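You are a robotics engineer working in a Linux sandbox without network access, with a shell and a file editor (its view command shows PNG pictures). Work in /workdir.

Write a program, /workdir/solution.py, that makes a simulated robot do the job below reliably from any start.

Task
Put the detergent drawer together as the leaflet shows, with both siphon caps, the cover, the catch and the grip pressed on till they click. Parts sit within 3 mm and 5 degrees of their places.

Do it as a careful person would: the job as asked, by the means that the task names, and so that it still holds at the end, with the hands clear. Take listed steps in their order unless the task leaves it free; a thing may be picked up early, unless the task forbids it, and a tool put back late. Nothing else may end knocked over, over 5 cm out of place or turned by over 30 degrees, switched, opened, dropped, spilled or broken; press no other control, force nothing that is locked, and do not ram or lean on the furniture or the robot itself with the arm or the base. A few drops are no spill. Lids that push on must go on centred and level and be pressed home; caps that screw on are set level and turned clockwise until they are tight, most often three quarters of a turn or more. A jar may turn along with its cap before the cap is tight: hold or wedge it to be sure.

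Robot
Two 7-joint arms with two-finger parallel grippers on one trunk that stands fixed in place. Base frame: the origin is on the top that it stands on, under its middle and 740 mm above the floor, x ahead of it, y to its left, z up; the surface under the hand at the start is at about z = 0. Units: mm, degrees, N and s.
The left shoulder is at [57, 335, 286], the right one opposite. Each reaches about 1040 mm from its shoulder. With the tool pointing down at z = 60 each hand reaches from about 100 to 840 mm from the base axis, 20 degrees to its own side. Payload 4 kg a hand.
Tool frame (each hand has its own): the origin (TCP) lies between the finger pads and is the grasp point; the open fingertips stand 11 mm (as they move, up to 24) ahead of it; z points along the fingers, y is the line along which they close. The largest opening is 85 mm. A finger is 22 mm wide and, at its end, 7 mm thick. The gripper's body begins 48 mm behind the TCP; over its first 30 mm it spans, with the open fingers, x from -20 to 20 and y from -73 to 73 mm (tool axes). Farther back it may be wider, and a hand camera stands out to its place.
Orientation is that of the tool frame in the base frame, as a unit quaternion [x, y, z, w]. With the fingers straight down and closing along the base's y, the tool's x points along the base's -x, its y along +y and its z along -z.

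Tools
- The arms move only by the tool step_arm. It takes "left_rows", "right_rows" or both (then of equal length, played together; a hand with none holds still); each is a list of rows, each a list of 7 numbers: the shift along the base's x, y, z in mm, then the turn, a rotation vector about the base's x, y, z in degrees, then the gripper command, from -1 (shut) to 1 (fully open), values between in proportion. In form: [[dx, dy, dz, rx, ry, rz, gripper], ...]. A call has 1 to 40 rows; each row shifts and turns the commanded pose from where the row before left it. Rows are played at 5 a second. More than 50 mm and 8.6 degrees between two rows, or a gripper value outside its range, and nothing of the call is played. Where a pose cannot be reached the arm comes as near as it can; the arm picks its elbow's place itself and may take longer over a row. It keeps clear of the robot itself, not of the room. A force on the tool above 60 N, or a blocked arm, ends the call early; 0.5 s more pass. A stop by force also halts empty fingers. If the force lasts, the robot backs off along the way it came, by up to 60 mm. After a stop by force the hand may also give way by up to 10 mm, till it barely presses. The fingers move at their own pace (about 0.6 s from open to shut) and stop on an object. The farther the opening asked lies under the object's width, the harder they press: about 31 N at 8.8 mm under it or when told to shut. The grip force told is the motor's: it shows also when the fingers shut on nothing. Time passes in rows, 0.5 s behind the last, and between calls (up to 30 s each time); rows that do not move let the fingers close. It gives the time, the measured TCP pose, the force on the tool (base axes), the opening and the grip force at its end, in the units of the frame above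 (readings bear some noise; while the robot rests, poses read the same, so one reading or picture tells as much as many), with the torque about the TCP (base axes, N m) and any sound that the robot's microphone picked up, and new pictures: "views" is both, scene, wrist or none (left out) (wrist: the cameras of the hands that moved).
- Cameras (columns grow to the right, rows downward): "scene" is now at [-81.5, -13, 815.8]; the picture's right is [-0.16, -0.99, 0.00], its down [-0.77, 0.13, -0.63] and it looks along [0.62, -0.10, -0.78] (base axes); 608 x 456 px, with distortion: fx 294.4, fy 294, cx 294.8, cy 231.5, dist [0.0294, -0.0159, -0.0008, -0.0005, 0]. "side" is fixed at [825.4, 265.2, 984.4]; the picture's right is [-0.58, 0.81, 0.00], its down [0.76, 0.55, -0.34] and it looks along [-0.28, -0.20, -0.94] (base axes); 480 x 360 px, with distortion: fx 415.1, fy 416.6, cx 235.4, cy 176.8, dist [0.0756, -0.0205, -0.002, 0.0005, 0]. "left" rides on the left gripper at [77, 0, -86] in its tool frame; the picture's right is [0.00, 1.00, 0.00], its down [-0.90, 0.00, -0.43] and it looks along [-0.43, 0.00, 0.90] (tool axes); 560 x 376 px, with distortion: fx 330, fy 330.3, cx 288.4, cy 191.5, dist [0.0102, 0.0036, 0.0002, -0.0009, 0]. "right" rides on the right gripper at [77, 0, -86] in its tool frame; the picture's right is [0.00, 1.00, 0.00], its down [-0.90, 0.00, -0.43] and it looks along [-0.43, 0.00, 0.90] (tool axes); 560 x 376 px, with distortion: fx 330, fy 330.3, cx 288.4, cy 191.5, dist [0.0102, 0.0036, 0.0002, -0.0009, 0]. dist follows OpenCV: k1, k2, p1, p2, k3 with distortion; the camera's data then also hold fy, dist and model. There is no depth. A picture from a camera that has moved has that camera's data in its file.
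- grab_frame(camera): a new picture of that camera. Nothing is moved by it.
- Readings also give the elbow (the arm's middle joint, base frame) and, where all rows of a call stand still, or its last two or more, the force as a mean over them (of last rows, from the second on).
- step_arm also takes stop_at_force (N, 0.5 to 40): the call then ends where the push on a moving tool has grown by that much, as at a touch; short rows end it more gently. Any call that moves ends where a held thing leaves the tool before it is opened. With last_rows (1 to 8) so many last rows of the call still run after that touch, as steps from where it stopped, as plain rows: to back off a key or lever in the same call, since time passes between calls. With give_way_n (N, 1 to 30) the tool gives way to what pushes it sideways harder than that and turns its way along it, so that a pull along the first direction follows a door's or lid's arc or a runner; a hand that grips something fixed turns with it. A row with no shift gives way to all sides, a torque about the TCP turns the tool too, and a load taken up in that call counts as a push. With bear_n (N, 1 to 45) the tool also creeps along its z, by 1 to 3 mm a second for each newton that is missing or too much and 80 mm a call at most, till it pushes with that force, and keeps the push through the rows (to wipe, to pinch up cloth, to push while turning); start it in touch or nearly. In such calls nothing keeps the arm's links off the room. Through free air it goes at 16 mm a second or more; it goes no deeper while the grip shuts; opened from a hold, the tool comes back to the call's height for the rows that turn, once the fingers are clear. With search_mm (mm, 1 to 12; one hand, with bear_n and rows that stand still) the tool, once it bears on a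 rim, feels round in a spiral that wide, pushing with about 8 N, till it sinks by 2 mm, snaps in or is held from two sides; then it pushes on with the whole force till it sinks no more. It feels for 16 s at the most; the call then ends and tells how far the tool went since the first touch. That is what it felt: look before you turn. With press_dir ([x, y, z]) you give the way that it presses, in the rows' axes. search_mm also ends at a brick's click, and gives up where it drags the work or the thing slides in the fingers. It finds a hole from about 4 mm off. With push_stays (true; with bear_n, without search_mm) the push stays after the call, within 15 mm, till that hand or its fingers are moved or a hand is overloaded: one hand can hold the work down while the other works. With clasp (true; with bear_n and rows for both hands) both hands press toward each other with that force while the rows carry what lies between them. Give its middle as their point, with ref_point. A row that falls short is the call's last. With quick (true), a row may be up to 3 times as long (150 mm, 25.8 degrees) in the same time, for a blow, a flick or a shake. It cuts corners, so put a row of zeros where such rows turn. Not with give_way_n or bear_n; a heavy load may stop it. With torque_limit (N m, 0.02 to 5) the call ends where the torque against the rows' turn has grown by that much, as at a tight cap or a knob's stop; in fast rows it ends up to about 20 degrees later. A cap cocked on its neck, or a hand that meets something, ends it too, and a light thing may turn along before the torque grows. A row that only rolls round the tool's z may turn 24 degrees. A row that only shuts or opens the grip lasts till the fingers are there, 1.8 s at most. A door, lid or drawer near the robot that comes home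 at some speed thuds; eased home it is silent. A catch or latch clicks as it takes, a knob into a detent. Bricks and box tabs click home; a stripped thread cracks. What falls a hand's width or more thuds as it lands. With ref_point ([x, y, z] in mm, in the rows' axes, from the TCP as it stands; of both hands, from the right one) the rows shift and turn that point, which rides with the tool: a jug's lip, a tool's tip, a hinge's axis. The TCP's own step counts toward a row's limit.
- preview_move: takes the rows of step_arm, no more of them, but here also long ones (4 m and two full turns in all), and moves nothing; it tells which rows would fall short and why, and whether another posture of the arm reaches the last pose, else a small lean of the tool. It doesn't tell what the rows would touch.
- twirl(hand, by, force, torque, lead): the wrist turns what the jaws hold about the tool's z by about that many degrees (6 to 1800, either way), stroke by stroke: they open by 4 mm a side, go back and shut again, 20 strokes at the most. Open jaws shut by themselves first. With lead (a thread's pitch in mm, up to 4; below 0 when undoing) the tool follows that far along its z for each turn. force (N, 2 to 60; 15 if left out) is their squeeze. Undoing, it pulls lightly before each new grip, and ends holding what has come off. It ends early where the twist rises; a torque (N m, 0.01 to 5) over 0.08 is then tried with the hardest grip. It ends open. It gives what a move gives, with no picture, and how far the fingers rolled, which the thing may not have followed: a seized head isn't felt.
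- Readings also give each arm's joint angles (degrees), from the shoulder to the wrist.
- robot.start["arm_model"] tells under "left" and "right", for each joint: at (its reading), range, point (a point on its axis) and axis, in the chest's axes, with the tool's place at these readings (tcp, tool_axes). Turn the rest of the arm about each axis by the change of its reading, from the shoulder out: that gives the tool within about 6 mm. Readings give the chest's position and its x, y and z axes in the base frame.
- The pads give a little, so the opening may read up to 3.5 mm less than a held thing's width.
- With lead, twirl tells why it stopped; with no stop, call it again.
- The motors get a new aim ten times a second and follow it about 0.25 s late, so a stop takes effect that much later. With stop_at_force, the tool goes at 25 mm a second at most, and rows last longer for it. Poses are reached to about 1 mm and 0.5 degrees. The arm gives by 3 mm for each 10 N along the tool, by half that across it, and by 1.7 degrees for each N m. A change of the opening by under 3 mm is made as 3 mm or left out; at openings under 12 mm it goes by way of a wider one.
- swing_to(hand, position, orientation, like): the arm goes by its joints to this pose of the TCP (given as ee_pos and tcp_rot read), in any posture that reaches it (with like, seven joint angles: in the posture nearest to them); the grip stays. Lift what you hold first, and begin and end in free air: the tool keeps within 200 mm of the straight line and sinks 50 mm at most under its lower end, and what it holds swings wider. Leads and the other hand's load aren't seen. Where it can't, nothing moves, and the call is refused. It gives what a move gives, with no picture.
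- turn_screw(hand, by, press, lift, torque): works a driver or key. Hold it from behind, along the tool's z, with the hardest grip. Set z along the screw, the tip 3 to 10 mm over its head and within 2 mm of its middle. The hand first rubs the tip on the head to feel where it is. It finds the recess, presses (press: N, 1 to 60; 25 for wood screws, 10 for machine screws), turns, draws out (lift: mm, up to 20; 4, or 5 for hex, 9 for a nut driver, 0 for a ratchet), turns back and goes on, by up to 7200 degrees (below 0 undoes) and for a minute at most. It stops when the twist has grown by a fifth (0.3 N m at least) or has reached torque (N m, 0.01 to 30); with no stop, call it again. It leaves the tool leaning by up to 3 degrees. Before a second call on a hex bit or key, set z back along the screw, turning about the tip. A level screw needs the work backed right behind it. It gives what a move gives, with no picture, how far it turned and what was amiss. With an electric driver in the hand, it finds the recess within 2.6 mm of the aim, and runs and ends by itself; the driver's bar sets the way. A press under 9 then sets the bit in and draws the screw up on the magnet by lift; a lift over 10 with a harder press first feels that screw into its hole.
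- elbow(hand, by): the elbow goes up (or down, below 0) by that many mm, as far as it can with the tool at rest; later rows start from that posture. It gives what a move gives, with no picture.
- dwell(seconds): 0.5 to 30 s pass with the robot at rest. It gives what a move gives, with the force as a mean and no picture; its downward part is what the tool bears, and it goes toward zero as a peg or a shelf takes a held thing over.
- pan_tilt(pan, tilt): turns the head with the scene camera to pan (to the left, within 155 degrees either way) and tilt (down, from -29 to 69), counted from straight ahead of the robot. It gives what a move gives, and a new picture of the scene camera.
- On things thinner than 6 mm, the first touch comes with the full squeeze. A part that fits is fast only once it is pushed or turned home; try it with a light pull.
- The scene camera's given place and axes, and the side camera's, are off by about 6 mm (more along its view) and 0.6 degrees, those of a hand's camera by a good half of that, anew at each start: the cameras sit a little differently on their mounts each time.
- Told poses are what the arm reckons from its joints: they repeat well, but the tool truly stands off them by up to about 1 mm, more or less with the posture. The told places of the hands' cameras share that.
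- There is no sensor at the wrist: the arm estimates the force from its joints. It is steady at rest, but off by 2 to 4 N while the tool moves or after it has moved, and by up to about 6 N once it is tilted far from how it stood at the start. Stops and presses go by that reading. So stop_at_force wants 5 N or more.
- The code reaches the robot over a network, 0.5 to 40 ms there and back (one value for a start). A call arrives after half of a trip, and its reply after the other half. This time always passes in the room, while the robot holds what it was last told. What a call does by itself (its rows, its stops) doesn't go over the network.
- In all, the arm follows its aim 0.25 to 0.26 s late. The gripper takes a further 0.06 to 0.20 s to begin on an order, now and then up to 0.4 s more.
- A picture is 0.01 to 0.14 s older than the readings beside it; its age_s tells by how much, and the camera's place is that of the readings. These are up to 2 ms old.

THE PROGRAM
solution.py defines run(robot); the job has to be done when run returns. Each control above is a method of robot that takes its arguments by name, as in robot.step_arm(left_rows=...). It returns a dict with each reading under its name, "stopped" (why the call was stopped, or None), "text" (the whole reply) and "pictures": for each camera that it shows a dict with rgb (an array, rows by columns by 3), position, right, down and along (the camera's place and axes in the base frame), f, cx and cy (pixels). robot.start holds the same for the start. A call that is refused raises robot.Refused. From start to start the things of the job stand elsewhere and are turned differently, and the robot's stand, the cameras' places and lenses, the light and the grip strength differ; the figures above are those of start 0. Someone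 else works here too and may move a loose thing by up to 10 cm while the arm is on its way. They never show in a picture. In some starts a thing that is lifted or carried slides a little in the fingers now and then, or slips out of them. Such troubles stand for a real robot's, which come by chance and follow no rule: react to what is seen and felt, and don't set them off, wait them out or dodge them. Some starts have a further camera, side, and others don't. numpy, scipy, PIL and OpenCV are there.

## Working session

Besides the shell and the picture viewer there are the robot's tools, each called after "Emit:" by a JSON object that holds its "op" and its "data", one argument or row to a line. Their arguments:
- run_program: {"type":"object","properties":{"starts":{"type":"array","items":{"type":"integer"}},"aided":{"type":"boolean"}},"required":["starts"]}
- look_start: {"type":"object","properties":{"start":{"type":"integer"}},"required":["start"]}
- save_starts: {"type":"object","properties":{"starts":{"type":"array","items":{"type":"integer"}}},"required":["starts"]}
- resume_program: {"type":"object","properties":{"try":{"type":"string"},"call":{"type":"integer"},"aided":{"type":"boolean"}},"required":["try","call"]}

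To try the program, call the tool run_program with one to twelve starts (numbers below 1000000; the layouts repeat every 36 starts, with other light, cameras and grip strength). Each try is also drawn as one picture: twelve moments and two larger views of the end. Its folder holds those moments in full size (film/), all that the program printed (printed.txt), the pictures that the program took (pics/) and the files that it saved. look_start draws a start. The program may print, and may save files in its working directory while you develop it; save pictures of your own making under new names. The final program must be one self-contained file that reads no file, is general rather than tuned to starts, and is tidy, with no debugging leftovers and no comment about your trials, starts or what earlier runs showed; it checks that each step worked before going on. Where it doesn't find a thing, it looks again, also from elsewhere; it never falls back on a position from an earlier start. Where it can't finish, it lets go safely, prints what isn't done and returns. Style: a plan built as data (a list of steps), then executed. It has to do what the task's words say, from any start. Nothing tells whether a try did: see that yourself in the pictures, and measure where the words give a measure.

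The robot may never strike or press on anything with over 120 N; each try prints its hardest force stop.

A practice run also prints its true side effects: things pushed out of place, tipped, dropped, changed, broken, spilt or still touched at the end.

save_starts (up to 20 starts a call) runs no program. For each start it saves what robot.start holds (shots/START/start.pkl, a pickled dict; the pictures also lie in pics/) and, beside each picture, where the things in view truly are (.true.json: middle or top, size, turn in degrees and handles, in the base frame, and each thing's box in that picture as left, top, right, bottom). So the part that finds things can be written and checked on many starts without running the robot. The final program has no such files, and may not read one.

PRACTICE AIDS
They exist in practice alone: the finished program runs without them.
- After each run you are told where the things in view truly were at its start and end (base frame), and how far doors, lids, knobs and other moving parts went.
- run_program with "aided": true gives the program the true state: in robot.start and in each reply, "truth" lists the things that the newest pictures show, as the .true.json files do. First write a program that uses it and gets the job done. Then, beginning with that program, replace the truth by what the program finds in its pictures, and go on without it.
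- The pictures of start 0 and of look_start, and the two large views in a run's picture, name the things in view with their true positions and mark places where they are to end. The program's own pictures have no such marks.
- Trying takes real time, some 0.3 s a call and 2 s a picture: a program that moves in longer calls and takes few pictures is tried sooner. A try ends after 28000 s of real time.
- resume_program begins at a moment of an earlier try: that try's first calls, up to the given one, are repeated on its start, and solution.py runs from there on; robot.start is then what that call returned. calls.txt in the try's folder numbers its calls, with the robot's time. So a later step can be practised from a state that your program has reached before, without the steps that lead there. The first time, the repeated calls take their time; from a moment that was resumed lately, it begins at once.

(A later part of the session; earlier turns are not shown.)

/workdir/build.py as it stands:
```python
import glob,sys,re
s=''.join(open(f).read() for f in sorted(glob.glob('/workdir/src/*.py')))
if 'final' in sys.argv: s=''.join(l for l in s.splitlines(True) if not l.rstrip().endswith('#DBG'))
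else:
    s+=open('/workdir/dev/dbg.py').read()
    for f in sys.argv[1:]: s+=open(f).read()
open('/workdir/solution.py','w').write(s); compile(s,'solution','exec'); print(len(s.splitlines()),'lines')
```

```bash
        left_out = self.with_riders(thing) + [t for t in self.room.things if t.astray]
        others = [t for t in self.room.things if t not in left_out and t.pose is not None]
        among, fits = self.room.shapes(left_out), []
        if thing.kind in (COMB, FLAP):
            fits += [settle(thing.kind, self.things["stand"].pose @ pose(x, 0, 5), views, among) for x in (-25, 25)]
            rests = [rest for rest in rests if rest[2, 2] < 0.9]
        fits += search(thing.kind, rests, views, centre, extent, among, self.room.edges)
        fits = [f for f in fits if f.support > GOOD and not any(
            t.kind.shape.distance(apply(inverse(t.pose) @ f.pose, thing.kind.shape.middle[None]))[0] < 2 for t in others)]
        note("detect", thing.name, [(round(float(f.support), 2), int(f.score), apply(f.pose, thing.kind.shape.middle).round()) for f in sorted(fits, key=lambda f: -f.score)][:3])  #DBG
        return max(fits, key=lambda f: f.score, default=None)

    def survey(self, wanted):
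        """Parks the arms, then finds each of the wanted things (name, kind, how it lies) and what else is in the way."""
        for arm in self.rig.arms:
            self.rig.swing(arm, self.room.parked(arm))
        for name, kind, _ in wanted:
            self.things[name] = Thing(name, kind)
        self.room.things += self.things.values()
        views = []
        for offset in (0, 90, -90):
            views += self.scan(offset)
            for name, kind, rest in wanted:
                thing = self.things[name]
                if thing.pose is None and (kind not in (COMB, FLAP) or self.things["stand"].pose is not None):
                    found = self.detect(thing, views, 480 * self.room.along, 560, kind.rests if offset else [kind.rests[rest]])
                    thing.pose = found and levelled(kind, found.pose)
            missing = [name for name, thing in self.things.items() if thing.pose is None]
            if not missing:
                break
        else:
            raise Failed("not found: " + ", ".join(missing))
        leaflet = self.things["leaflet"]
        leaflet.pose = fit_against_table(LEAFLET.shape, leaflet.pose, views)
        self.room.walls = [max(self.room.walls, key=lambda wall: wall[0] @ leaflet.middle)]
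        self.room.map_clutter(views)
        overlay(views, self.room.shapes(), self.room)  #DBG

    def relocate(self, thing):
        """Finds a thing that is no longer where it was: from here, from above, then anywhere."""
        centre = thing.middle * (1, 1, 0)
        looks = [(lambda: [self.view(self.arm)], 130), (lambda: [self.look_down(centre, 330)], 220), (self.scan, 600), (lambda: self.scan(90), 600)]
        for look, extent in looks:
            views = look()
            if thing.kind in (COMB, FLAP):
                stand = self.things["stand"]
                found = self.detect(stand, views, stand.middle * (1, 1, 0), 130, STAND.rests)
                stand.pose = found.pose if found else stand.pose
            found = self.detect(thing, views, centre, extent, thing.kind.rests)
            overlay(views, [(thing.kind.shape, found.pose)] if found else [])  #DBG
            if found:
                self.put(thing, levelled(thing.kind, found.pose))
                thing.astray = thing.socket_seen = False
                return
        raise Failed(f"the {thing.name} is nowhere to be seen")

    def put(self, thing, T):
        """Notes where a thing is, and with it what has been fitted to it."""
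        thing.pose = T
        for part, seat in self.seats.items():
            if seat.on == thing.name:
                self.put(part, T @ seat.pose)

    def miss(self, thing, why="is not where it was"):
        """Notes that a thing, with whatever it is fitted to, has to be looked for; gives the failure."""
        whole = thing
        while whole in self.seats:
            whole = self.things[self.seats[whole].on]
        whole.astray = True
        return Failed(f"the {thing.name} {why}")

    def sight(self, thing, view):
        """Corrects the pose of a loose part, and tells its ends apart if one of them shows."""
        found = settle(thing.kind, thing.pose, [view], self.room.shapes([thing]))
        note("sight", thing.name, round(found.support, 2), int(found.length), (found.pose - thing.pose)[:3, 3], turn_between(thing.pose, found.pose))  #DBG
        overlay([view], [(thing.kind.shape, found.pose)])  #DBG
        if found.support < GOOD:
            raise self.miss(thing)
        thing.pose = levelled(thing.kind, found.pose)
        for T in (thing.pose, flipped(thing.kind, thing.pose)) * bool(thing.kind.socket):
            darkness = hollow(thing.kind, T, view)
            if darkness is not None:
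                note("hole", darkness)  #DBG
                thing.pose, thing.socket_seen = T if darkness > 0.25 else flipped(thing.kind, T), True

    def find_socket(self, thing):
        """Looks at an end of a part that lies on its side, to tell which one has the socket."""
        axis = heading(thing.pose[:3, 2])
        directions = [direction(axis + end + aside, tilt) for tilt, aside in ((45, 0), (36, 0), (45, 25), (45, -25)) for end in (0, 180)]
        self.sight(thing, self.look_at(thing.middle, [150, 190], directions))
        if not thing.socket_seen:
            self.avoid.append((self.arm, self.arm.tool))
            raise Failed(f"the socket of the {thing.name} was not seen")

    def measure_hold(self, arm, view):
        """Finds how the part sits in the fingers, by the edges that have come along since the last look; tells if it has."""
        hold, steady = arm.hold, copy.copy(view)
        steady.earlier, hold.image = [hold.image], view.image
        pinch = np.array([0, 0, fingertip(arm.opening) - 8])
        found = fit_widely(hold.thing.kind.shape, arm.tool @ hold.settled, steady, (0.25, 0.1, 0.6, 0.15, 0.3, 0.15), arm.tool @ pose(*pinch), IN_HAND)
        change = inverse(pose(*pinch)) @ inverse(arm.tool) @ found.pose @ inverse(hold.taken) @ pose(*pinch)  #DBG
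        note("in hand", round(found.support, 2), int(found.length), arm.opening, change[:3, 3], turn_between(np.eye(4), change))  #DBG
        if found.support < 0.5:
            return False
        hold.thing.pose, hold.seen = found.pose, inverse(arm.tool) @ found.pose
        if max(apart(inverse(hold.settled), inverse(hold.seen), pinch)) > 3:
            hold.settled = hold.seen
        hold.poor |= max(apart(inverse(hold.taken), inverse(hold.seen), pinch)) > 10 and hold.thing.kind not in (COMB, FLAP)
        return True

    def measure(self, base, view):
        """Corrects the pose of a thing that others are fitted to."""
        shape = base.kind.shape
        found = fit_widely(shape, base.pose, view, (3, 3, 1.5, 0.4, 0.4, 2), base.pose @ pose(*shape.middle), ON_TABLE, self.room.shapes([base]))
        note("measure", base.name, round(found.support, 2), int(found.length), (found.pose - base.pose)[:3, 3], turn_between(base.pose, found.pose))  #DBG
        overlay([view], [(shape, found.pose)] + [(a.hold.thing.kind.shape, a.hold.thing.pose) for a in self.rig.arms if a.hold])  #DBG
        if found.support < GOOD:
            raise self.miss(base)
        self.put(base, found.pose)

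    # ------------------------------------------------------------ handling

    def take(self, thing, move):
        arm, planned = move.arm, thing.pose
        self.go(arm, move.take.back, min(move.width + SPREAD, 85))
        self.sight(thing, self.view(arm))
        if max(apart(planned, thing.pose, thing.kind.shape.middle)) > 9:
            raise Failed(f"the {thing.name} lies otherwise than planned")
        goal = thing.pose @ move.grasp
        self.rig.step(arm, goal @ pose(z=-30))
        stopped = self.rig.step(arm, goal @ pose(z=-8), 5, stop_at_force=10) or self.rig.step(arm, goal, 2, stop_at_force=10)
        there = not stopped or norm((arm.tool - goal)[:3, 3]) < 2.5
        if there:
            self.rig.set_fingers(arm, 0)
        note("gripped", arm.opening, move.width, (inverse(goal) @ arm.tool)[:3, 3], arm.force)  #DBG
        if not (there and max(move.width - 4, 1) < arm.opening < move.width + 2.5):
            self.let_go(arm, move.width + SPREAD - arm.opening)
            raise self.miss(thing, "was not gripped")
        taken = shifted(inverse(move.grasp), (inverse(arm.tool) @ goal)[:3, 3] * (1, 0, 1))
        arm.hold = Hold(thing, arm.opening, taken, taken, taken)
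        self.rig.step(arm, raised(arm.tool, 20), 5, stop_at_force=20)
        self.rig.step(arm, raised(goal, LIFT))
        arm.hold.image = self.view(arm).image

    def let_go(self, arm, spread):
        arm.hold = None
        self.rig.set_fingers(arm, min(arm.opening + spread, 85))
        self.rig.step(arm, arm.tool @ pose(z=-APPROACH), 10)

    def set_down(self, arm, target):
        thing = arm.hold.thing
        for height in (50, 30):
            seen = self.measure_hold(arm, self.view(arm))
            goal = target @ inverse(arm.hold.seen)
            self.rig.step(arm, raised(goal, height if not seen else 25))
            if seen:
                break
        stopped = self.rig.step(arm, raised(goal, 7), 3, stop_at_force=8)
        if stopped and seen:
            self.avoid.append((arm, goal))
            raise Failed(f"something is in the way of the {thing.name}")
        if not stopped:
            self.rig.step(arm, raised(goal, -5), 1, stop_at_force=5)
        note("set down", (arm.tool - goal)[:3, 3], arm.force)  #DBG
        self.let_go(arm, SPREAD)
        thing.pose, thing.astray = target, not seen

    def line_up(self, arm, base, place, mouth):
        """Brings the held part just above its guide, looking and correcting; gives the tool's pose for the seat."""
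        hold = arm.hold
        for look in range(5):
            view = self.view(arm)
            seen = self.measure_hold(arm, view)
            self.measure(base, view)
            if hold.poor:
                raise Failed(f"the {hold.thing.name} has slid in the fingers")
            target = base.pose @ place
            goal, off = target @ inverse(hold.seen), norm((inverse(target) @ hold.thing.pose)[:2, 3])
            note("off", off)  #DBG
            self.rig.step(arm, shifted(goal, (mouth + (25 + 15 * (look % 2) if not seen else 5 if look else 12)) * target[:3, 2]), 8)
            if seen and look and off < 1.5:
                return goal
        hold.poor = True
        raise Failed(f"the {hold.thing.name} could not be lined up")

    def insert(self, arm, seat, target):
        """Lowers the held part into its guide, feeling for it where it stands on the rim, and lets go."""
        thing, base = arm.hold.thing, self.things[seat.on]
        place, entered = inverse(base.pose) @ target, max(seat.mouth - 10, seat.mouth / 2 + 0.75)
        for _ in range(3):
            goal = self.line_up(arm, base, place, seat.mouth)
            self.rig.step(arm, shifted(goal, -4 * base.pose[:3, 2]), 1.5, stop_at_force=8)
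            note("pushed", (arm.tool - goal)[:3, 3], arm.force, self.rig.clicks)  #DBG
            if (arm.tool - goal)[2, 3] > entered:
                self.rig.bear(arm, 12, search_mm=4)
                note("searched", (arm.tool - goal)[:3, 3], arm.force, self.rig.clicks)  #DBG
            elif (arm.tool - goal)[2, 3] > seat.loose + 3:
                self.rig.bear(arm, 12)
                note("borne", (arm.tool - goal)[:3, 3], arm.force, self.rig.clicks)  #DBG
            height = (arm.tool - goal)[2, 3]
            if height < entered:
                arm.hold, self.seats[thing] = None, seat
                self.put(base, base.pose)
                self.let_go(arm, 0.6 * SPREAD)
                return height
            self.rig.step(arm, raised(arm.tool, 25), 5)
        arm.hold.poor = True
        raise Failed(f"the {thing.name} does not go in")

    def press(self, thing, forces):
        """Presses on the middle of a part's top with the closed fingertips, harder till it clicks; gives its height over the seat."""
        top = apply(thing.pose, (0, 0, thing.kind.shape.high[2]))
        options = []
        for arm, yaw, lean in itertools.product(self.rig.arms, range(0, 360, 15), (0, 10, -10, 20, -20, 30, -30)):
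            tool = pose(*top, rz=yaw) @ pose(ry=180 + lean) @ pose(-7 * np.sign(lean), 0, -fingertip(0))
            cost = reach_cost(arm, tool[None])[0] + (lean / 5) ** 2 + norm(turn_between(arm.tool, tool)) / 30 + 20 * (arm is not self.arm)
            options += [(cost, arm, tool)] * bool(cost < np.inf)
        for _, arm, tool in sorted(options, key=lambda option: option[0]):
            postures = not shunned(self.avoid, arm, tool) and self.room.posture(arm, tool, gripper_balls(0, 0), [raised(tool, 55)], [thing])
            if postures:
                break
        else:
            raise Failed(f"no hand can press on the {thing.name}")
        self.go(arm, postures[1], 0)
        planned, clicks = thing.pose, self.rig.clicks
        self.measure(self.things[self.seats[thing].on], self.view(arm))
        tool = thing.pose @ inverse(planned) @ tool
        self.rig.step(arm, raised(tool, 40))
        if self.rig.step(arm, raised(tool, 8), 3, stop_at_force=6) or self.rig.step(arm, raised(tool, -8), 1.5, stop_at_force=6):
            note("touched", (arm.tool - tool)[:3, 3], arm.force, self.rig.clicks)  #DBG
            for force in forces:
                if self.rig.clicks == clicks and (force == forces[0] or (arm.tool - tool)[2, 3] < 6):
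                    self.rig.bear(arm, force)
                    note("pressed", force, (arm.tool - tool)[:3, 3], arm.force, self.rig.clicks)  #DBG
        height = (arm.tool - tool)[2, 3]
        self.rig.step(arm, raised(tool, 55), 10)
        return height

    def in_seat(self, thing):
        """Whether the part shows in its seat, from here or from above."""
        base = self.things[self.seats[thing].on]
        for look in (lambda: self.view(self.arm), lambda: self.look_down(thing.middle, 220)):
            view = look()
            self.measure(base, view)
            found = fit(thing.kind.shape, thing.pose, [view], (1, 1, 0.3, 0.5, 0.5, 1), reaches=(5, 3, 2), among=self.room.shapes([thing]))
            note("check", found.support, int(found.length), (inverse(thing.pose) @ found.pose)[:3, 3], turn_between(thing.pose, found.pose))  #DBG
            overlay([view], [(thing.kind.shape, found.pose)])  #DBG
            shift, turn = apart(thing.pose, found.pose, thing.kind.shape.middle)
            if found.support > 0.7 and shift < 3 and turn < 5:
                return True
        return False

    def carry(self, thing, seat):
        """Takes a part one move nearer to its seat; gives the height at which it was let go there."""
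        if thing.kind.socket and not thing.socket_seen and not self.arm.hold and abs(thing.pose[2, 2]) < 0.7:
            self.find_socket(thing)
        move = Planner(self.room, thing, self.things[seat.on], seat, self.arm, self.avoid).next_move()
        note("MOVE", thing.name, move.arm.name, round(tilt(thing.pose @ move.grasp)), round(tilt(move.target @ move.grasp)), move.width, move.seated, move.target[:3, 3])  #DBG
        if move.take:
            self.take(thing, move)
        self.go(move.arm, move.leave.up)
        return self.insert(move.arm, seat, move.target) if move.seated else self.set_down(move.arm, move.target)

    def mount(self, name, seat):
        """Brings a part to its seat and presses it home."""
        thing, clicks, height = self.things[name], self.rig.clicks, 0
        self.avoid = []
        for attempt in range(ATTEMPTS):
            try:
                if attempt:
                    self.back_off()
                for other in self.things.values():
                    if other.astray:
                        self.relocate(other)
                for _ in range(3):
                    if thing not in self.seats:
                        height = self.carry(thing, seat)
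                if thing not in self.seats:
                    raise Failed(f"the {name} has not got to its seat")
                if seat.click and self.rig.clicks == clicks:
                    height = self.press(thing, PRESS_FORCES)
                elif not seat.click and height > 2.5:
                    height = self.press(thing, PRESS_FORCES[:1])
                if self.rig.clicks > clicks if seat.click else abs(height) < 5 and self.in_seat(thing):
                    return
                del self.seats[thing]
                raise self.miss(thing, "is not home")
            except Failed as failure:
                note("TROUBLE", failure)  #DBG
                if attempt == ATTEMPTS - 1:
                    raise

    def clear_hands(self):
        """Puts down what is still held, and parks the arms."""
        self.avoid = []
        self.back_off()
        if self.arm.hold:
            thing = self.arm.hold.thing
            move = Planner(self.room, thing, thing, Seat(thing.name, pose(), 0, 0), self.arm, self.avoid).put_away()
            self.go(move.arm, move.leave.up)
            self.set_down(move.arm, move.target)
        for arm in self.rig.arms:
            self.park(arm)
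EOF
python - <<'EOF'
exec(open('/workdir/dev/ed.py').read())
between(I,"def run(robot)",None,'''def run(robot):
    job = Job(robot)
    for number, (skill, *arguments) in enumerate(PLAN):
        try:
            skill(job, *arguments)
        except Failed as failure:
            left = [step[1] for step in PLAN[number:] if step[0] is Job.mount]
            print(f"Stopped, as {failure}.  Not fitted: {', '.join(left) or 'nothing'}.")
            job.clear_hands()
            return
''')
D='/workdir/dev/dbg.py'
sub(D,"held=arm.held, load=arm.load and arm.load.name","held=arm.hold and arm.hold.settled, load=arm.hold and arm.hold.thing.name")
EOF
python build.py; cat dev/t6.py
```

```text
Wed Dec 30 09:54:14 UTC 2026
1627 lines
exec(open('/workdir/dev/lib.py').read())
class R: pass
SE=[('comb',COMB,Seat('body',pose(-70,-31.5,3),45,6)),('flap',FLAP,Seat('body',pose(45,-31.5,3),45,6)),('cap',CAP,Seat('body',pose(-88,31.5,3),33,16)),('cap',CAP,Seat('body',pose(-32,31.5,3),33,16)),
 ('cover',COVER,Seat('body',pose(-60,31.5,45.5),4.5,1)),('catch',CATCH,Seat('body',pose(60,31.5,40),12,3)),('panel',PANEL,Seat('body',pose(135.5,0,0),50,1)),('grip',GRIP,Seat('body',pose(135.5,0,70),10,3))]
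for _,k,_ in SE: t=time.time(); g=grasps(k); print(len(g[0]),round(time.time()-t,1),end='; ')
print()
for s in STARTS[int(sys.argv[1])::2]:
    r=R(); r.start=start(s); rig=Rig(r); room=Room(rig.arms,View(r.start['pictures']['scene'])); room.walls=room.walls[1:]
    th=[Thing(n,k,T) for n,k,T in truth(s)]; room.things+=th; body=[t for t in th if t.kind is BODY][0]; arm=rig.arms[0]; o=f'{s:2d}'; t0=time.time(); done=[]
    for n,k,seat in SE:
        t=[x for x in th if x.kind is k and x not in done][0]; done.append(t); o+=f' {n}:'
        if k is CAP and s%3==0: t.pose=spun(t.pose,k.shape,180)
        for i in range(4):
            try: m=Planner(room,t,body,seat,arm).next_move()
            except Failed: o+='FAIL!!'; t.pose=body.pose@seat.pose; break
            arm=m.take.arm; o+=f"{arm.name[0].upper()}{tilt(t.pose@m.grasp):.0f}/{tilt(m.target@m.grasp):.0f}"+('e' if m.width in(28,44,30,80) else '')+('' if m.seated else '>'); t.pose=m.target
            if m.seated: break
    print(o,round(time.time()-t0))
```

```bash
cd /workdir && cat > dev/lg.sh <<'EOF'
#!/bin/bash
# usage: lg.sh RUN [brief]
for d in /workdir/runs/$(printf %03d ${1%%.*})_start$( [[ $1 == *.* ]] && echo ${1#*.} || echo '*'); do echo "== $(basename $d)"
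if [ "$2" = all ]; then cut -c1-220 $d/log.txt
elif [ "$2" = mid ]; then grep -v "(view\|detect" $d/log.txt | cut -c1-200
else grep -A12 Traceback $d/log.txt | cut -c1-200; grep "TROUBLE\|searched\|borne\|refused\|no way\|>>\|END" $d/log.txt | grep -v "None snap\|it sank and" | cut -c1-200; echo "snaps: $(grep -c 'snap' $d/log.txt) moves: $(grep -c MOVE $d/log.txt)"; fi; done
EOF
chmod +x dev/lg.sh; python build.py
```

```text
1627 lines
```

Emit:
{"op": "run_program", "data": {
  "starts": [4,5]
}}

```text
start 4: the program crashed; ended at 25 s after 3 calls; force stops 0; side effects: none; picture: runs/016_start4/film.png
truly, at the start (base frame, mm): detergent drawer body middle [515.0, 134.0, 26.0], turned -98.0 degrees; liquid flap middle [656.0, 73.0, 38.0], turned -164.0 degrees; powder comb middle [704.0, 87.0, 38.0], turned -164.0 degrees; drawer front panel middle [329.0, 110.0, 40.0], turned -13.0 degrees; siphon cap middle [682.0, -92.0, 9.0], turned 161.0 degrees; siphon cap middle [385.0, -70.0, 9.0], turned 94.0 degrees; softener cover middle [553.0, -93.0, 13.0], turned 144.0 degrees; release catch middle [233.0, -69.0, 10.0], turned 118.0 degrees; drawer grip middle [199.0, -167.0, 8.0], turned -124.0 degrees; slotted drying stand middle [680.0, 80.0, 9.0], turned -164.0 degrees; detergent drawer leaflet middle [556.0, -326.0, 133.0], turned -170.0 degrees
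truly, at the end (base frame, mm): detergent drawer body middle [515.0, 134.0, 26.0], turned -98.0 degrees; liquid flap middle [656.0, 73.0, 38.0], turned -164.0 degrees; powder comb middle [704.0, 87.0, 38.0], turned -164.0 degrees; drawer front panel middle [329.0, 110.0, 40.0], turned -13.0 degrees; siphon cap middle [682.0, -92.0, 9.0], turned 161.0 degrees; siphon cap middle [385.0, -70.0, 9.0], turned 94.0 degrees; softener cover middle [553.0, -93.0, 13.0], turned 144.0 degrees; release catch middle [233.0, -69.0, 10.0], turned 118.0 degrees; drawer grip middle [199.0, -167.0, 8.0], turned -124.0 degrees
Stopped, as the left arm finds no clear way.  Not fitted: powder comb, liquid flap, first siphon cap, second siphon cap, softener cover, release catch, front panel, grip.
Traceback (most recent call last):
  File "solution.py", line 1589, in run
    skill(job, *arguments)
    ~~~~~^^^^^^^^^^^^^^^^^
  File "solution.py", line 1279, in survey
    views += self.scan(offset)
             ~~~~~~~~~^^^^^^^^
  File "solution.py", line 1248, in scan
    return [self.look_down((u + offset) * self.room.along + (w + offset / 2) * self.room.across, 480 - abs(offset)) for u, w in targets]
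            ~~~~~~~~~~~~~~^^^^^^^^^^^^^^^^^^^^^^^^^^^^^^^^^^^^^^^^^^^^^^^^^^^^^^^^^^^^^^^^^^^^^^^^^^^^^^^^^^^^^^^^^
  File "solution.py", line 1242, in look_down
    return self.look_at(target, [distance, 1.25 * distance], [direction(outward + a, t) for a, t in
           ~~~~~~~~~~~~^^^^^^^^^^^^^^^^^^^^^^^^^^^^^^^^^^^^^^^^^^^^^^^^^^^^^^^^^^^^^^^^^^^^^^^^^^^^
  File "solution.py", line 1236, in look_at
    self.go(arm, postures[0], None if hold else opening)
    ~~~~~~~^^^^^^^^^^^^^^^^^^^^^^^^^^^^^^^^^^^^^^^^^^^^^
  File "solution.py", line 1195, in go
    self.travel(arm, joints)
    ~~~~~~~~~~~^^^^^^^^^^^^^
  File "solution.py", line 1178, in travel
    raise Failed(f"the {arm.name} arm finds no clear way")
<run_path>.Failed: the left arm finds no clear way

During handling of the above exception, another exception occurred:

Traceback (most recent call last):
  File "solution.py", line 1625, in run
    try: _run(robot)
         ~~~~^^^^^^^
  File "solution.py", line 1593, in run
    job.clear_hands()
    ~~~~~~~~~~~~~~~^^
  File "solution.py", line 1560, in clear_hands
    self.park(arm)
    ~~~~~~~~~^^^^^
  File "solution.py", line 1184, in park
    self.travel(arm, self.room.parked(arm))
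    ~~~~~~~~~~~^^^^^^^^^^^^^^^^^^^^^^^^^^^^
  File "solution.py", line 1178, in travel
    raise Failed(f"the {arm.name} arm finds no clear way")
<run_path>.Failed: the left arm finds no clear way

start 5: the program ran to its end; ended at 203 s after 102 calls; force stops 0; side effects: none; picture: runs/016_start5/film.png
truly, at the start (base frame, mm): detergent drawer body middle [612.0, 157.0, 26.0], turned 84.0 degrees; liquid flap middle [781.0, -44.0, 38.0], turned 178.0 degrees; powder comb middle [831.0, -46.0, 38.0], turned 178.0 degrees; drawer front panel middle [319.0, 25.0, 40.0], turned -90.0 degrees; siphon cap middle [611.0, -144.0, 9.0], turned 56.0 degrees; siphon cap middle [715.0, -145.0, 9.0], turned 102.0 degrees; softener cover middle [619.0, -67.0, 13.0], turned 175.0 degrees; release catch middle [365.0, -132.0, 10.0], turned -169.0 degrees; drawer grip middle [370.0, -55.0, 8.0], turned -153.0 degrees; detergent drawer leaflet middle [533.0, -307.0, 133.0], turned 180.0 degrees
truly, at the end (base frame, mm): detergent drawer body middle [612.0, 157.0, 26.0], turned 84.0 degrees; liquid flap middle [781.0, -44.0, 38.0], turned 178.0 degrees; powder comb middle [912.0, 173.0, 2.0], turned 164.0 degrees; drawer front panel middle [319.0, 25.0, 40.0], turned -90.0 degrees; siphon cap middle [611.0, -144.0, 9.0], turned 56.0 degrees; siphon cap middle [715.0, -145.0, 9.0], turned 102.0 degrees; softener cover middle [619.0, -67.0, 13.0], turned 175.0 degrees; release catch middle [365.0, -132.0, 10.0], turned -169.0 degrees; drawer grip middle [370.0, -55.0, 8.0], turned -153.0 degrees
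Stopped, as no grasp takes the powder comb to its seat.  Not fitted: powder comb, liquid flap, first siphon cap, second siphon cap, softener cover, release catch, front panel, grip.
```

```bash
cd /workdir && wc -l src/*.py && cat dev/lg.sh && ls; ls tries 2>/dev/null | tail -5
```

```text
  168 src/a_geom.py
  131 src/b_parts.py
   88 src/c_kin.py
  284 src/d_vision.py
  106 src/e_rig.py
  143 src/f_room.py
  189 src/g_planner.py
  451 src/h_job.py
   34 src/i_plan.py
 1594 total
#!/bin/bash
# usage: lg.sh RUN [brief]
for d in /workdir/runs/$(printf %03d ${1%%.*})_start$( [[ $1 == *.* ]] && echo ${1#*.} || echo '*'); do echo "== $(basename $d)"
if [ "$2" = all ]; then cut -c1-220 $d/log.txt
elif [ "$2" = mid ]; then grep -v "(view\|detect" $d/log.txt | cut -c1-200
else grep -A12 Traceback $d/log.txt | cut -c1-200; grep "TROUBLE\|searched\|borne\|refused\|no way\|>>\|END" $d/log.txt | grep -v "None snap\|it sank and" | cut -c1-200; echo "snaps: $(grep -c 'snap' $d/log.txt) moves: $(grep -c MOVE $d/log.txt)"; fi; done
bak
build.py
dev
pics
runs
shots
solution.py
src
start0
tab.py
tab.txt
tab2.py
```

```bash
cd /workdir && cat src/a_geom.py src/b_parts.py src/c_kin.py
```

```text
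"""Assembles a washing machine's detergent drawer with two arms.

The parts are found by fitting solid models to the cameras' pictures.  Each step of PLAN is carried out by
choosing a hand and a grasp that reach both the part and its seat (setting the part down in between where
none does), measuring part and seat once more just before they meet, and checking the outcome.
Lengths are in mm, angles in degrees, poses are 4 x 4 matrices in the base frame.
"""
import copy
import functools
import itertools
from dataclasses import dataclass, field

import cv2
import numpy as np
from scipy import ndimage
from scipy.spatial.transform import Rotation


class Failed(Exception):
    """An attempt did not work; the step may be tried again."""


# ---------------------------------------------------------------- poses and solids

def pose(x=0.0, y=0.0, z=0.0, rx=0.0, ry=0.0, rz=0.0):
    """A shift, and a turn given as a rotation vector."""
    T = np.eye(4)
    T[:3, :3] = cv2.Rodrigues(np.radians([rx, ry, rz]))[0]
    T[:3, 3] = x, y, z
    return T


def inverse(T):
    out = np.eye(4)
    out[:3, :3] = T[:3, :3].T
    out[:3, 3] = -T[:3, :3].T @ T[:3, 3]
    return out


def apply(T, points):
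    return np.asarray(points, float) @ T[:3, :3].T + T[:3, 3]


def shifted(T, by):
    out = T.copy()
    out[:3, 3] += by
    return out


def raised(T, by):
    return shifted(T, (0, 0, by))


def turn_between(A, B):
    """The rotation vector, in base axes, that turns pose A into pose B."""
    return Rotation.from_matrix(B[:3, :3] @ A[:3, :3].T).as_rotvec(degrees=True)


def norm(v, axis=-1):
    return np.linalg.norm(v, axis=axis)


def unit(v):
    v = np.asarray(v, float)
    return v / np.maximum(norm(v)[..., None], 1e-9)


def angle(a, b):
    return np.degrees(np.arccos(np.clip(np.dot(unit(a), unit(b)), -1, 1)))


def heading(v):
    return np.degrees(np.arctan2(v[1], v[0]))


def wrap(degrees):
    return (np.asarray(degrees) + 180) % 360 - 180


class Solid:
    """A convex solid about (x, y), lofted through sections (z, half length, half width, corner radius)."""

    def __init__(self, x, y, sections, frame=None):
        smooth = 7 if sections[0][3] > 3 else 3 if sections[0][3] else 1
        rings = []
        for z, hx, hy, r in sections:
            ring = []
            for k, (sx, sy) in enumerate(((1, 1), (-1, 1), (-1, -1), (1, -1))):
                for a in np.radians(90 * k + 90 * (np.arange(smooth) + 0.5) / smooth):
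                    ring.append((x + sx * (hx - r) + 1.003 * r * np.cos(a), y + sy * (hy - r) + 1.003 * r * np.sin(a), z))
            rings.append(ring)
        rings = apply(np.eye(4) if frame is None else frame, rings)
        up = np.array([0, 0, 1.0]) if frame is None else frame[:3, 2]
        following = np.roll(rings, -1, 1)
        sides = unit(np.cross(following[:-1] - rings[:-1], rings[1:] - rings[:-1]))
        caps = np.broadcast_to(up, sides[:1].shape)
        bands = np.concatenate([-caps, sides, caps])
        self.corners = rings.reshape(-1, 3)
        self.normals = np.vstack([sides.reshape(-1, 3), -up, up])
        self.offsets = np.r_[(sides * rings[:-1]).sum(-1).ravel(), -up @ rings[0, 0], up @ rings[-1, 0]]
        self.edges = np.vstack([np.stack([rings, following, bands[:-1], bands[1:]], 2).reshape(-1, 4, 3),
                                np.stack([rings[:-1], rings[1:], np.roll(sides, 1, 1), sides], 2).reshape(-1, 4, 3)])

    def distance(self, points):
        """A lower bound of the distance to the solid, below zero inside."""
        return (points @ self.normals.T - self.offsets).max(-1)

    def hides(self, eye, points, margin=0.0):
        start = self.normals @ eye - self.offsets - margin
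        slope = (points - eye) @ self.normals.T
        slope[np.abs(slope) < 1e-9] = 1e-9
        t = -start / slope
        enter = np.where(slope < 0, t, 0).max(1)
        leave = np.where(slope > 0, t, 1).min(1)
        return np.maximum(enter, 0) < np.minimum(leave, 1)


def block(x0, x1, y0, y1, z0, z1, radius=0.0, top=(0, 0), bottom=(0, 0), frame=None):
    """A box with rounded upright edges; top and bottom are chamfers: (inset along x, inset along y)."""
    hx, hy = abs(x1 - x0) / 2, abs(y1 - y0) / 2

    def end(z, chamfer, inward):
        sections = [(z, hx - chamfer[0], hy - chamfer[1], max(radius - max(chamfer), min(radius, 0.3)))]
        return sections + [(z + inward * max(chamfer), hx, hy, radius)] * bool(max(chamfer))
    return Solid((x0 + x1) / 2, (y0 + y1) / 2, end(z0, bottom, 1) + end(z1, top, -1)[::-1], frame)


def rod(x, y, radius, z0, z1, chamfer=0.0):
    return block(x - radius, x + radius, y - radius, y + radius, z0, z1, radius, top=(chamfer, chamfer))


def edge_points(edges, spacing):
    """Points along edges (start, end, normals of the two faces), with their directions and those normals."""
    counts = np.ceil(norm(edges[:, 1] - edges[:, 0]) / spacing - 0.37).clip(1).astype(int)
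    share = np.concatenate([(np.arange(n) + 0.5) / n for n in counts])[:, None]
    edges = np.repeat(edges, counts, 0)
    steps = (edges[:, 1] - edges[:, 0]) / np.repeat(counts, counts)[:, None]
    return edges[:, 0] + share * (edges[:, 1] - edges[:, 0]), steps, edges[:, 2:]


class Shape:
    """Convex solids joined into one thing, with points along its outward edges and along marks on its faces."""

    def __init__(self, *solids, spacing=2.0, marks=None):
        self.solids = solids
        self.corners = np.vstack([s.corners for s in solids])
        self.low, self.high = self.corners.min(0), self.corners.max(0)
        self.middle = (self.low + self.high) / 2
        self.radius = norm(self.corners - self.middle).max()
        points, steps, faces = edge_points(np.vstack([s.edges for s in solids]), spacing)
        bare = np.min([self.distance(points + 0.2 * faces[:, k] - 0.06 * faces[:, 1 - k]) for k in (0, 1)], 0) > 0
        outline = [(points[bare], steps[bare], faces[bare])] + ([] if marks is None else [edge_points(marks, spacing / 2)])
        self.points, self.steps, self.faces = (np.concatenate(a) for a in zip(*outline))
        self.marked = np.arange(len(self.points)) >= bare.sum()
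        self.sharp = (self.faces[:, 0] * self.faces[:, 1]).sum(1) < 0.6

    def distance(self, points):
        return np.min([s.distance(points) for s in self.solids], 0)

    def hides(self, eye, points, margin=0.0):
        return np.any([s.hides(eye, points, margin) for s in self.solids], 0)

    def seen_from(self, eye):
        """Which edge points show from eye."""
        facing = np.einsum("nkj,nj->nk", self.faces, unit(eye - self.points))
        shown = (facing > 0).sum(1)
        index = np.flatnonzero(np.where(self.marked, facing[:, 0] > 0.25, (shown == 1) | (shown == 2) & self.sharp))
        return index[~self.hides(eye, self.points[index] + 0.15 * unit(self.faces[index].sum(1)))]


# ---------------------------------------------------------------- the parts and the gripper

# Colours as (log red / green, log blue / green), less those of the table top.
WHITE, GREY, BLUE = (-0.10, -0.23), (-0.13, -0.16), (-0.50, 0.28)
RED, TEAL, BROWN = (0.85, -0.28), (-0.85, -0.21), (0.11, -0.39)


@dataclass
class Pinch:
    """A place on a part where the fingers can close, along a heading in the part's frame."""
    point: tuple
    heading: float
    width: float
    depth: float
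    cost: float = 0.0


@dataclass(eq=False)
class Kind:
    """A kind of thing.  Its frame is at the middle of its underside, z up as it sits in the drawer.

    It looks the same after each of so many turns about z, may also lie in the tipped poses, may have a socket
    of these half widths in its underside, is given a berth by the arms, and is searched for by its outline at
    the height level (else at about its middle).
    """
    shape: Shape
    colours: list
    turns: int
    pinches: tuple = ()
    tipped: tuple = ()
    socket: tuple = None
    berth: float = 0.0
    level: float = None
    rests: list = field(init=False)

    def __post_init__(self):
        self.rests = [raised(T, -apply(T, self.shape.corners)[:, 2].min()) for T in (np.eye(4), *self.tipped)]


@dataclass(eq=False)
class Thing:
    """A thing's last known pose; it may be astray from there, or its socket may be at the other end."""
    name: str
    kind: Kind
    pose: np.ndarray = None
    astray: bool = False
    socket_seen: bool = False

    @property
    def middle(self):
        return apply(self.pose, self.kind.shape.middle)


def body_shape():
    walls = [block(-120, 120, 61.5, 64.8, 0, 50), block(-120, 120, -64.8, -61.5, 0, 50),
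             block(-120, -117, -61.5, 61.5, 0, 50), block(117, 120, -61.5, 61.5, 0, 50),
             block(-117, 117, -1.5, 1.5, 0, 50), block(-3, 3, 1.5, 61.5, 0, 50), block(-117, 117, -61.5, 61.5, 0, 4)]
    rail = [block(120, 124.7, -10, 10, 0, 50), block(124.7, 128.3, -20, 20, 0, 50, top=(0.8, 2.5))]
    posts = [rod(-88, 31.5, 5, 0, 36, 1), rod(-32, 31.5, 5, 0, 36, 1), rod(60, 31.5, 9, 0, 40), rod(60, 31.5, 5, 40, 52, 1)]
    ribs = [block(x + 2.5 * side, x + 6.3 * side, y, y + 6, 0, 46) for x in (-70, 45) for side in (-1, 1) for y in (-61.5, -7.5)]
    return Shape(*walls, *rail, *posts, *ribs, spacing=4)


def plate(colour):
    shape = Shape(block(-2, 2, -29.4, 29.4, 0, 44), block(-2, 2, -14, 14, 44, 66))
    return Kind(shape, [colour], 2, (Pinch((0, 0, 58), 90, 28, 7), Pinch((0, 0, 58), 0, 4, 7, 15)), (pose(ry=90),))


def round_pinches(height, width, depth):
    return tuple(Pinch((0, 0, height), a, width, depth) for a in range(0, 180, 15))


BODY = Kind(body_shape(), [WHITE], 1)
STAND = Kind(Shape(block(-50, 50, -40, 40, 0, 18)), [BROWN, BLUE, GREY], 2)
COMB, FLAP = plate(GREY), plate(BLUE)
CAP = Kind(Shape(rod(0, 0, 9, 0, 39, 1)), [BLUE], 24,
           round_pinches(26, 18, 2), (pose(ry=90),), (6, 6))
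COVER = Kind(Shape(block(-59, 59, -32, 32, 4.5, 7.5), block(-56, 56, -29, 29, 0, 4.5), block(-22, 22, -5, 5, 7.5, 26, 2)), [TEAL], 2,
             (Pinch((0, 0, 18), 90, 10, 7), Pinch((0, 0, 18), 0, 44, 7, 12)))
CATCH = Kind(Shape(rod(0, 0, 11.85, 0, 20, 1.5)), [RED], 24,
             round_pinches(11, 23.7, 7), (pose(ry=90),), (6, 6))
PANEL = Kind(Shape(block(-7, 7, -78, 78, 0, 70, 2), block(-4, 4, -15, 15, 70, 80), block(-15, -7, 12, 26, 0, 50),
                   block(-15, -7, -26, -12, 0, 50), block(-15, -7, -26, 26, 50, 55), spacing=3), [WHITE], 1,
             (Pinch((0, 0, 66), 0, 14, 9), Pinch((0, 0, 75), 90, 30, 3.5, 20), Pinch((-11, 0, 42), 90, 52, 4, 10)),
             (pose(ry=90), pose(ry=-90)))
GRIP = Kind(Shape(block(-10, 10, -40, 40, 0, 16)), [GREY], 2,
            (Pinch((0, 0, 9), 0, 20, 6), Pinch((0, 0, 9), 90, 80, 6, 30)), (pose(ry=90),), (4.5, 15.5))
LEAFLET = Kind(Shape(block(-210, 210, 0, 2, 0, 300, frame=pose(y=-96.5, z=1, rx=-28)), block(-208, 208, -90, 96, 0, 3), spacing=8),
               [WHITE], 1, berth=8, level=2)
TRUNK = Kind(Shape(rod(0, 0, 52, 0, 70), block(-95, 95, -28, 28, 70, 170), block(-40, 20, -28, 28, 170, 720),
                   block(-150, 0, -80, 80, 720, 900), spacing=99), [WHITE], 1, berth=6)
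COLUMN = Kind(Shape(rod(0, 0, 50, 0, 340), spacing=99), [WHITE], 1, berth=12)

NOMINAL_CAMERA = pose(77, 0, -85.35, -19.97, -19.97, 88.34)


def fingertip(opening):
    """How far the fingertips stand ahead of the tool's origin: the fingers swing on links."""
    return np.sqrt(57.15 ** 2 - (opening / 2 - 5.3) ** 2) - 32.7


def finger_shape(opening):
    """The fingers as the hand's camera sees them, with the clear edges of the pads as marks."""
    inner, tip = opening / 2, fingertip(opening) + 1
    outer = inner + 6.6
    lines = np.array([[(11, outer, -36), (11, outer, -5)], [(11, inner + 1.5, -37.6), (11, outer, -37.6)],
                      [(11, inner + 1.5, -3.7), (11, outer - 1, -3.7)], [(-11, inner, -36), (-11, inner, -5)],
                      [(-7, inner, 0), (7, inner, 0)]]) + (0, 0, tip)
    lines = np.vstack([lines, lines * (1, -1, 1)])
    marks = np.concatenate([lines, np.broadcast_to(unit(NOMINAL_CAMERA[:3, 3]), lines.shape)], 1)
    solids = []
    for side in (-1, 1):
        solids += [block(-11, 11, side * inner, side * outer, tip - 38, tip),
                   block(-9, 9, side * outer, side * (inner + 15), tip - 40, tip - 8),
                   block(-14, 14, side * (inner + 2), side * (inner + 32), tip - 70, tip - 43),
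                   block(-17, 17, side * max(inner - 8, 6), side * 70, -75, tip - 62)]
    return Shape(*solids, marks=marks)


def gripper_balls(opening, closed):
    """Balls (x, y, z, radius) that fill the hand, its fingers opened to opening and as long as when closed."""
    half, tip = opening / 2, fingertip(closed)
    side = [(x, half + 3.3, tip - z, 3.3) for x in (-8, -2.7, 2.7, 8) for z in (3, 9, 15, 22, 30)]
    side += [(x, half + 8, tip - z, 7) for x in (-4, 4) for z in (15, 25, 35)]
    side += [(x, half + 16, tip - 50, 15) for x in (-5, 5)] + [(0, half / 2 + 32, -45, 20), (0, 52, -62, 22), (0, 20, -68, 24)]
    side += [(60, 28, -163, 28), (11, half, tip, 0), (-11, half, tip, 0), (11, half + 6.6, tip, 0), (-11, half + 6.6, tip, 0)]
    middle = [(0, 0, -85, 40), (0, 0, -120, 48), (0, 0, -165, 50), (80, 0, -106, 25), (93, 0, -106, 25), (50, 0, -125, 22),
              (-42, 0, -109, 27)]
    return np.vstack([side, np.array(side) * (1, -1, 1, 1), middle])


# ---------------------------------------------------------------- arm kinematics

def about_z(degrees):
    c, s = np.cos(np.radians(degrees)), np.sin(np.radians(degrees))
    return np.array([[c, -s, 0], [s, c, 0], [0, 0, 1]])


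def about_y(degrees):
    c, s = np.cos(np.radians(degrees)), np.sin(np.radians(degrees))
    return np.array([[c, 0, s], [0, 1, 0], [-s, 0, c]])


class Chain:
    """The joints of one arm: shoulder (three), elbow, wrist (three)."""

    def __init__(self, model, chest):
        self.limits = np.array(model["range"], float)
        self.axes = unit(model["axis"]) @ chest[:3, :3].T
        self.points = apply(chest, model["point"])
        self.tool = pose(*model["tcp"])
        self.tool[:3, :3] = Rotation.from_matrix(np.array(model["tool_axes"]).T).as_matrix()
        self.tool = chest @ self.tool
        self.tool, self.points, self.axes = self.forward(-np.array(model["at"]))
        self.signs = np.sign(self.axes[np.arange(7), [2, 1, 2, 1, 2, 1, 2]])
        self.shoulder = np.r_[self.points[0, :2], self.points[1, 2]]
        self.upper, self.fore, self.hand = np.diff(np.r_[self.points[1::2, 2], self.tool[2, 3]])

    def forward(self, joints):
        """The tool's pose, and a point on each joint's axis with its direction."""
        R, t, points, axes = np.eye(3), np.zeros(3), [], []
        for axis, point, q in zip(self.axes, self.points, np.radians(joints)):
            points.append(R @ point + t)
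            axes.append(R @ axis)
            R = R @ cv2.Rodrigues(axis * q)[0]
            t = points[-1] - R @ point
        T = np.eye(4)
        T[:3, :3], T[:3, 3] = R, t
        return T @ self.tool, np.array(points), np.array(axes)

    def follow(self, joints, goal, rounds=3, keep=None):
        """The joints that reach goal with the least motion from these; joint number keep stays."""
        joints = np.array(joints, float)
        for _ in range(rounds):
            T, points, axes = self.forward(joints)
            J = np.hstack([np.cross(axes, T[:3, 3] - points) / 300, axes]).T
            if keep is not None:
                J[:, keep] = 0
            error = np.r_[(goal[:3, 3] - T[:3, 3]) / 300, cv2.Rodrigues(goal[:3, :3] @ T[:3, :3].T)[0].ravel()]
            joints += np.degrees(J.T @ np.linalg.solve(J @ J.T + 1e-4 * np.eye(6), error))
        return joints

    def posture(self, goal, swivel):
        """Nearly the joints that reach goal with the elbow up and the upper arm rolled by swivel, or None."""
        reach = goal[:3, 3] - self.hand * goal[:3, 2] - self.shoulder
        bend = (reach @ reach - self.upper ** 2 - self.fore ** 2) / (2 * self.upper * self.fore)
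        if abs(bend) >= 1:
            return None
        bend = np.degrees(np.arccos(bend))
        v = about_z(swivel) @ ([0, 0, self.upper] + about_y(bend)[:, 2] * self.fore)
        ahead = reach[:2] @ reach[:2] - v[1] ** 2
        if ahead < 100:
            return None
        first = wrap(heading(reach) - heading((np.sqrt(ahead), v[1])))
        second = heading((reach[2], np.sqrt(ahead))) - heading((v[2], v[0]))
        R = (about_z(first) @ about_y(second) @ about_z(swivel) @ about_y(bend)).T @ goal[:3, :3] @ self.tool[:3, :3].T
        side = 1 if R[0, 2] > -0.5 * np.hypot(R[0, 2], R[1, 2]) else -1
        wrist = heading(side * R[:2, 2]), side * angle(R[:, 2], (0, 0, 1)), heading(side * R[2, :2] * (-1, 1))
        return np.r_[first, second, swivel, bend, wrist] * self.signs

    def lifted(self, joints, by):
        """The joints that raise the tool by so much while the wrist stays as it is."""
        joints, used = np.array(joints, float), [0, 1, 3]
        goal = self.forward(joints)[0][:3, 3] + (0, 0, by)
        for _ in range(3 + int(abs(by) / 60)):
            T, points, axes = self.forward(joints)
            J = np.cross(axes, T[:3, 3] - points)[used].T
            joints[used] += np.degrees(J.T @ np.linalg.solve(J @ J.T + 900 * np.eye(3), goal - T[:3, 3]))
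        return joints

    def slack(self, joints):
        """How far the joints are from their nearest limit, or from a stretched elbow."""
        return min((joints - self.limits[:, 0]).min(), (self.limits[:, 1] - joints).min(), joints[3] - 12)

    def ease(self, joints):
        """The slack for straight moves of the tool, which also need a bent wrist."""
        return min(self.slack(joints), abs(joints[5]) - 6)
```

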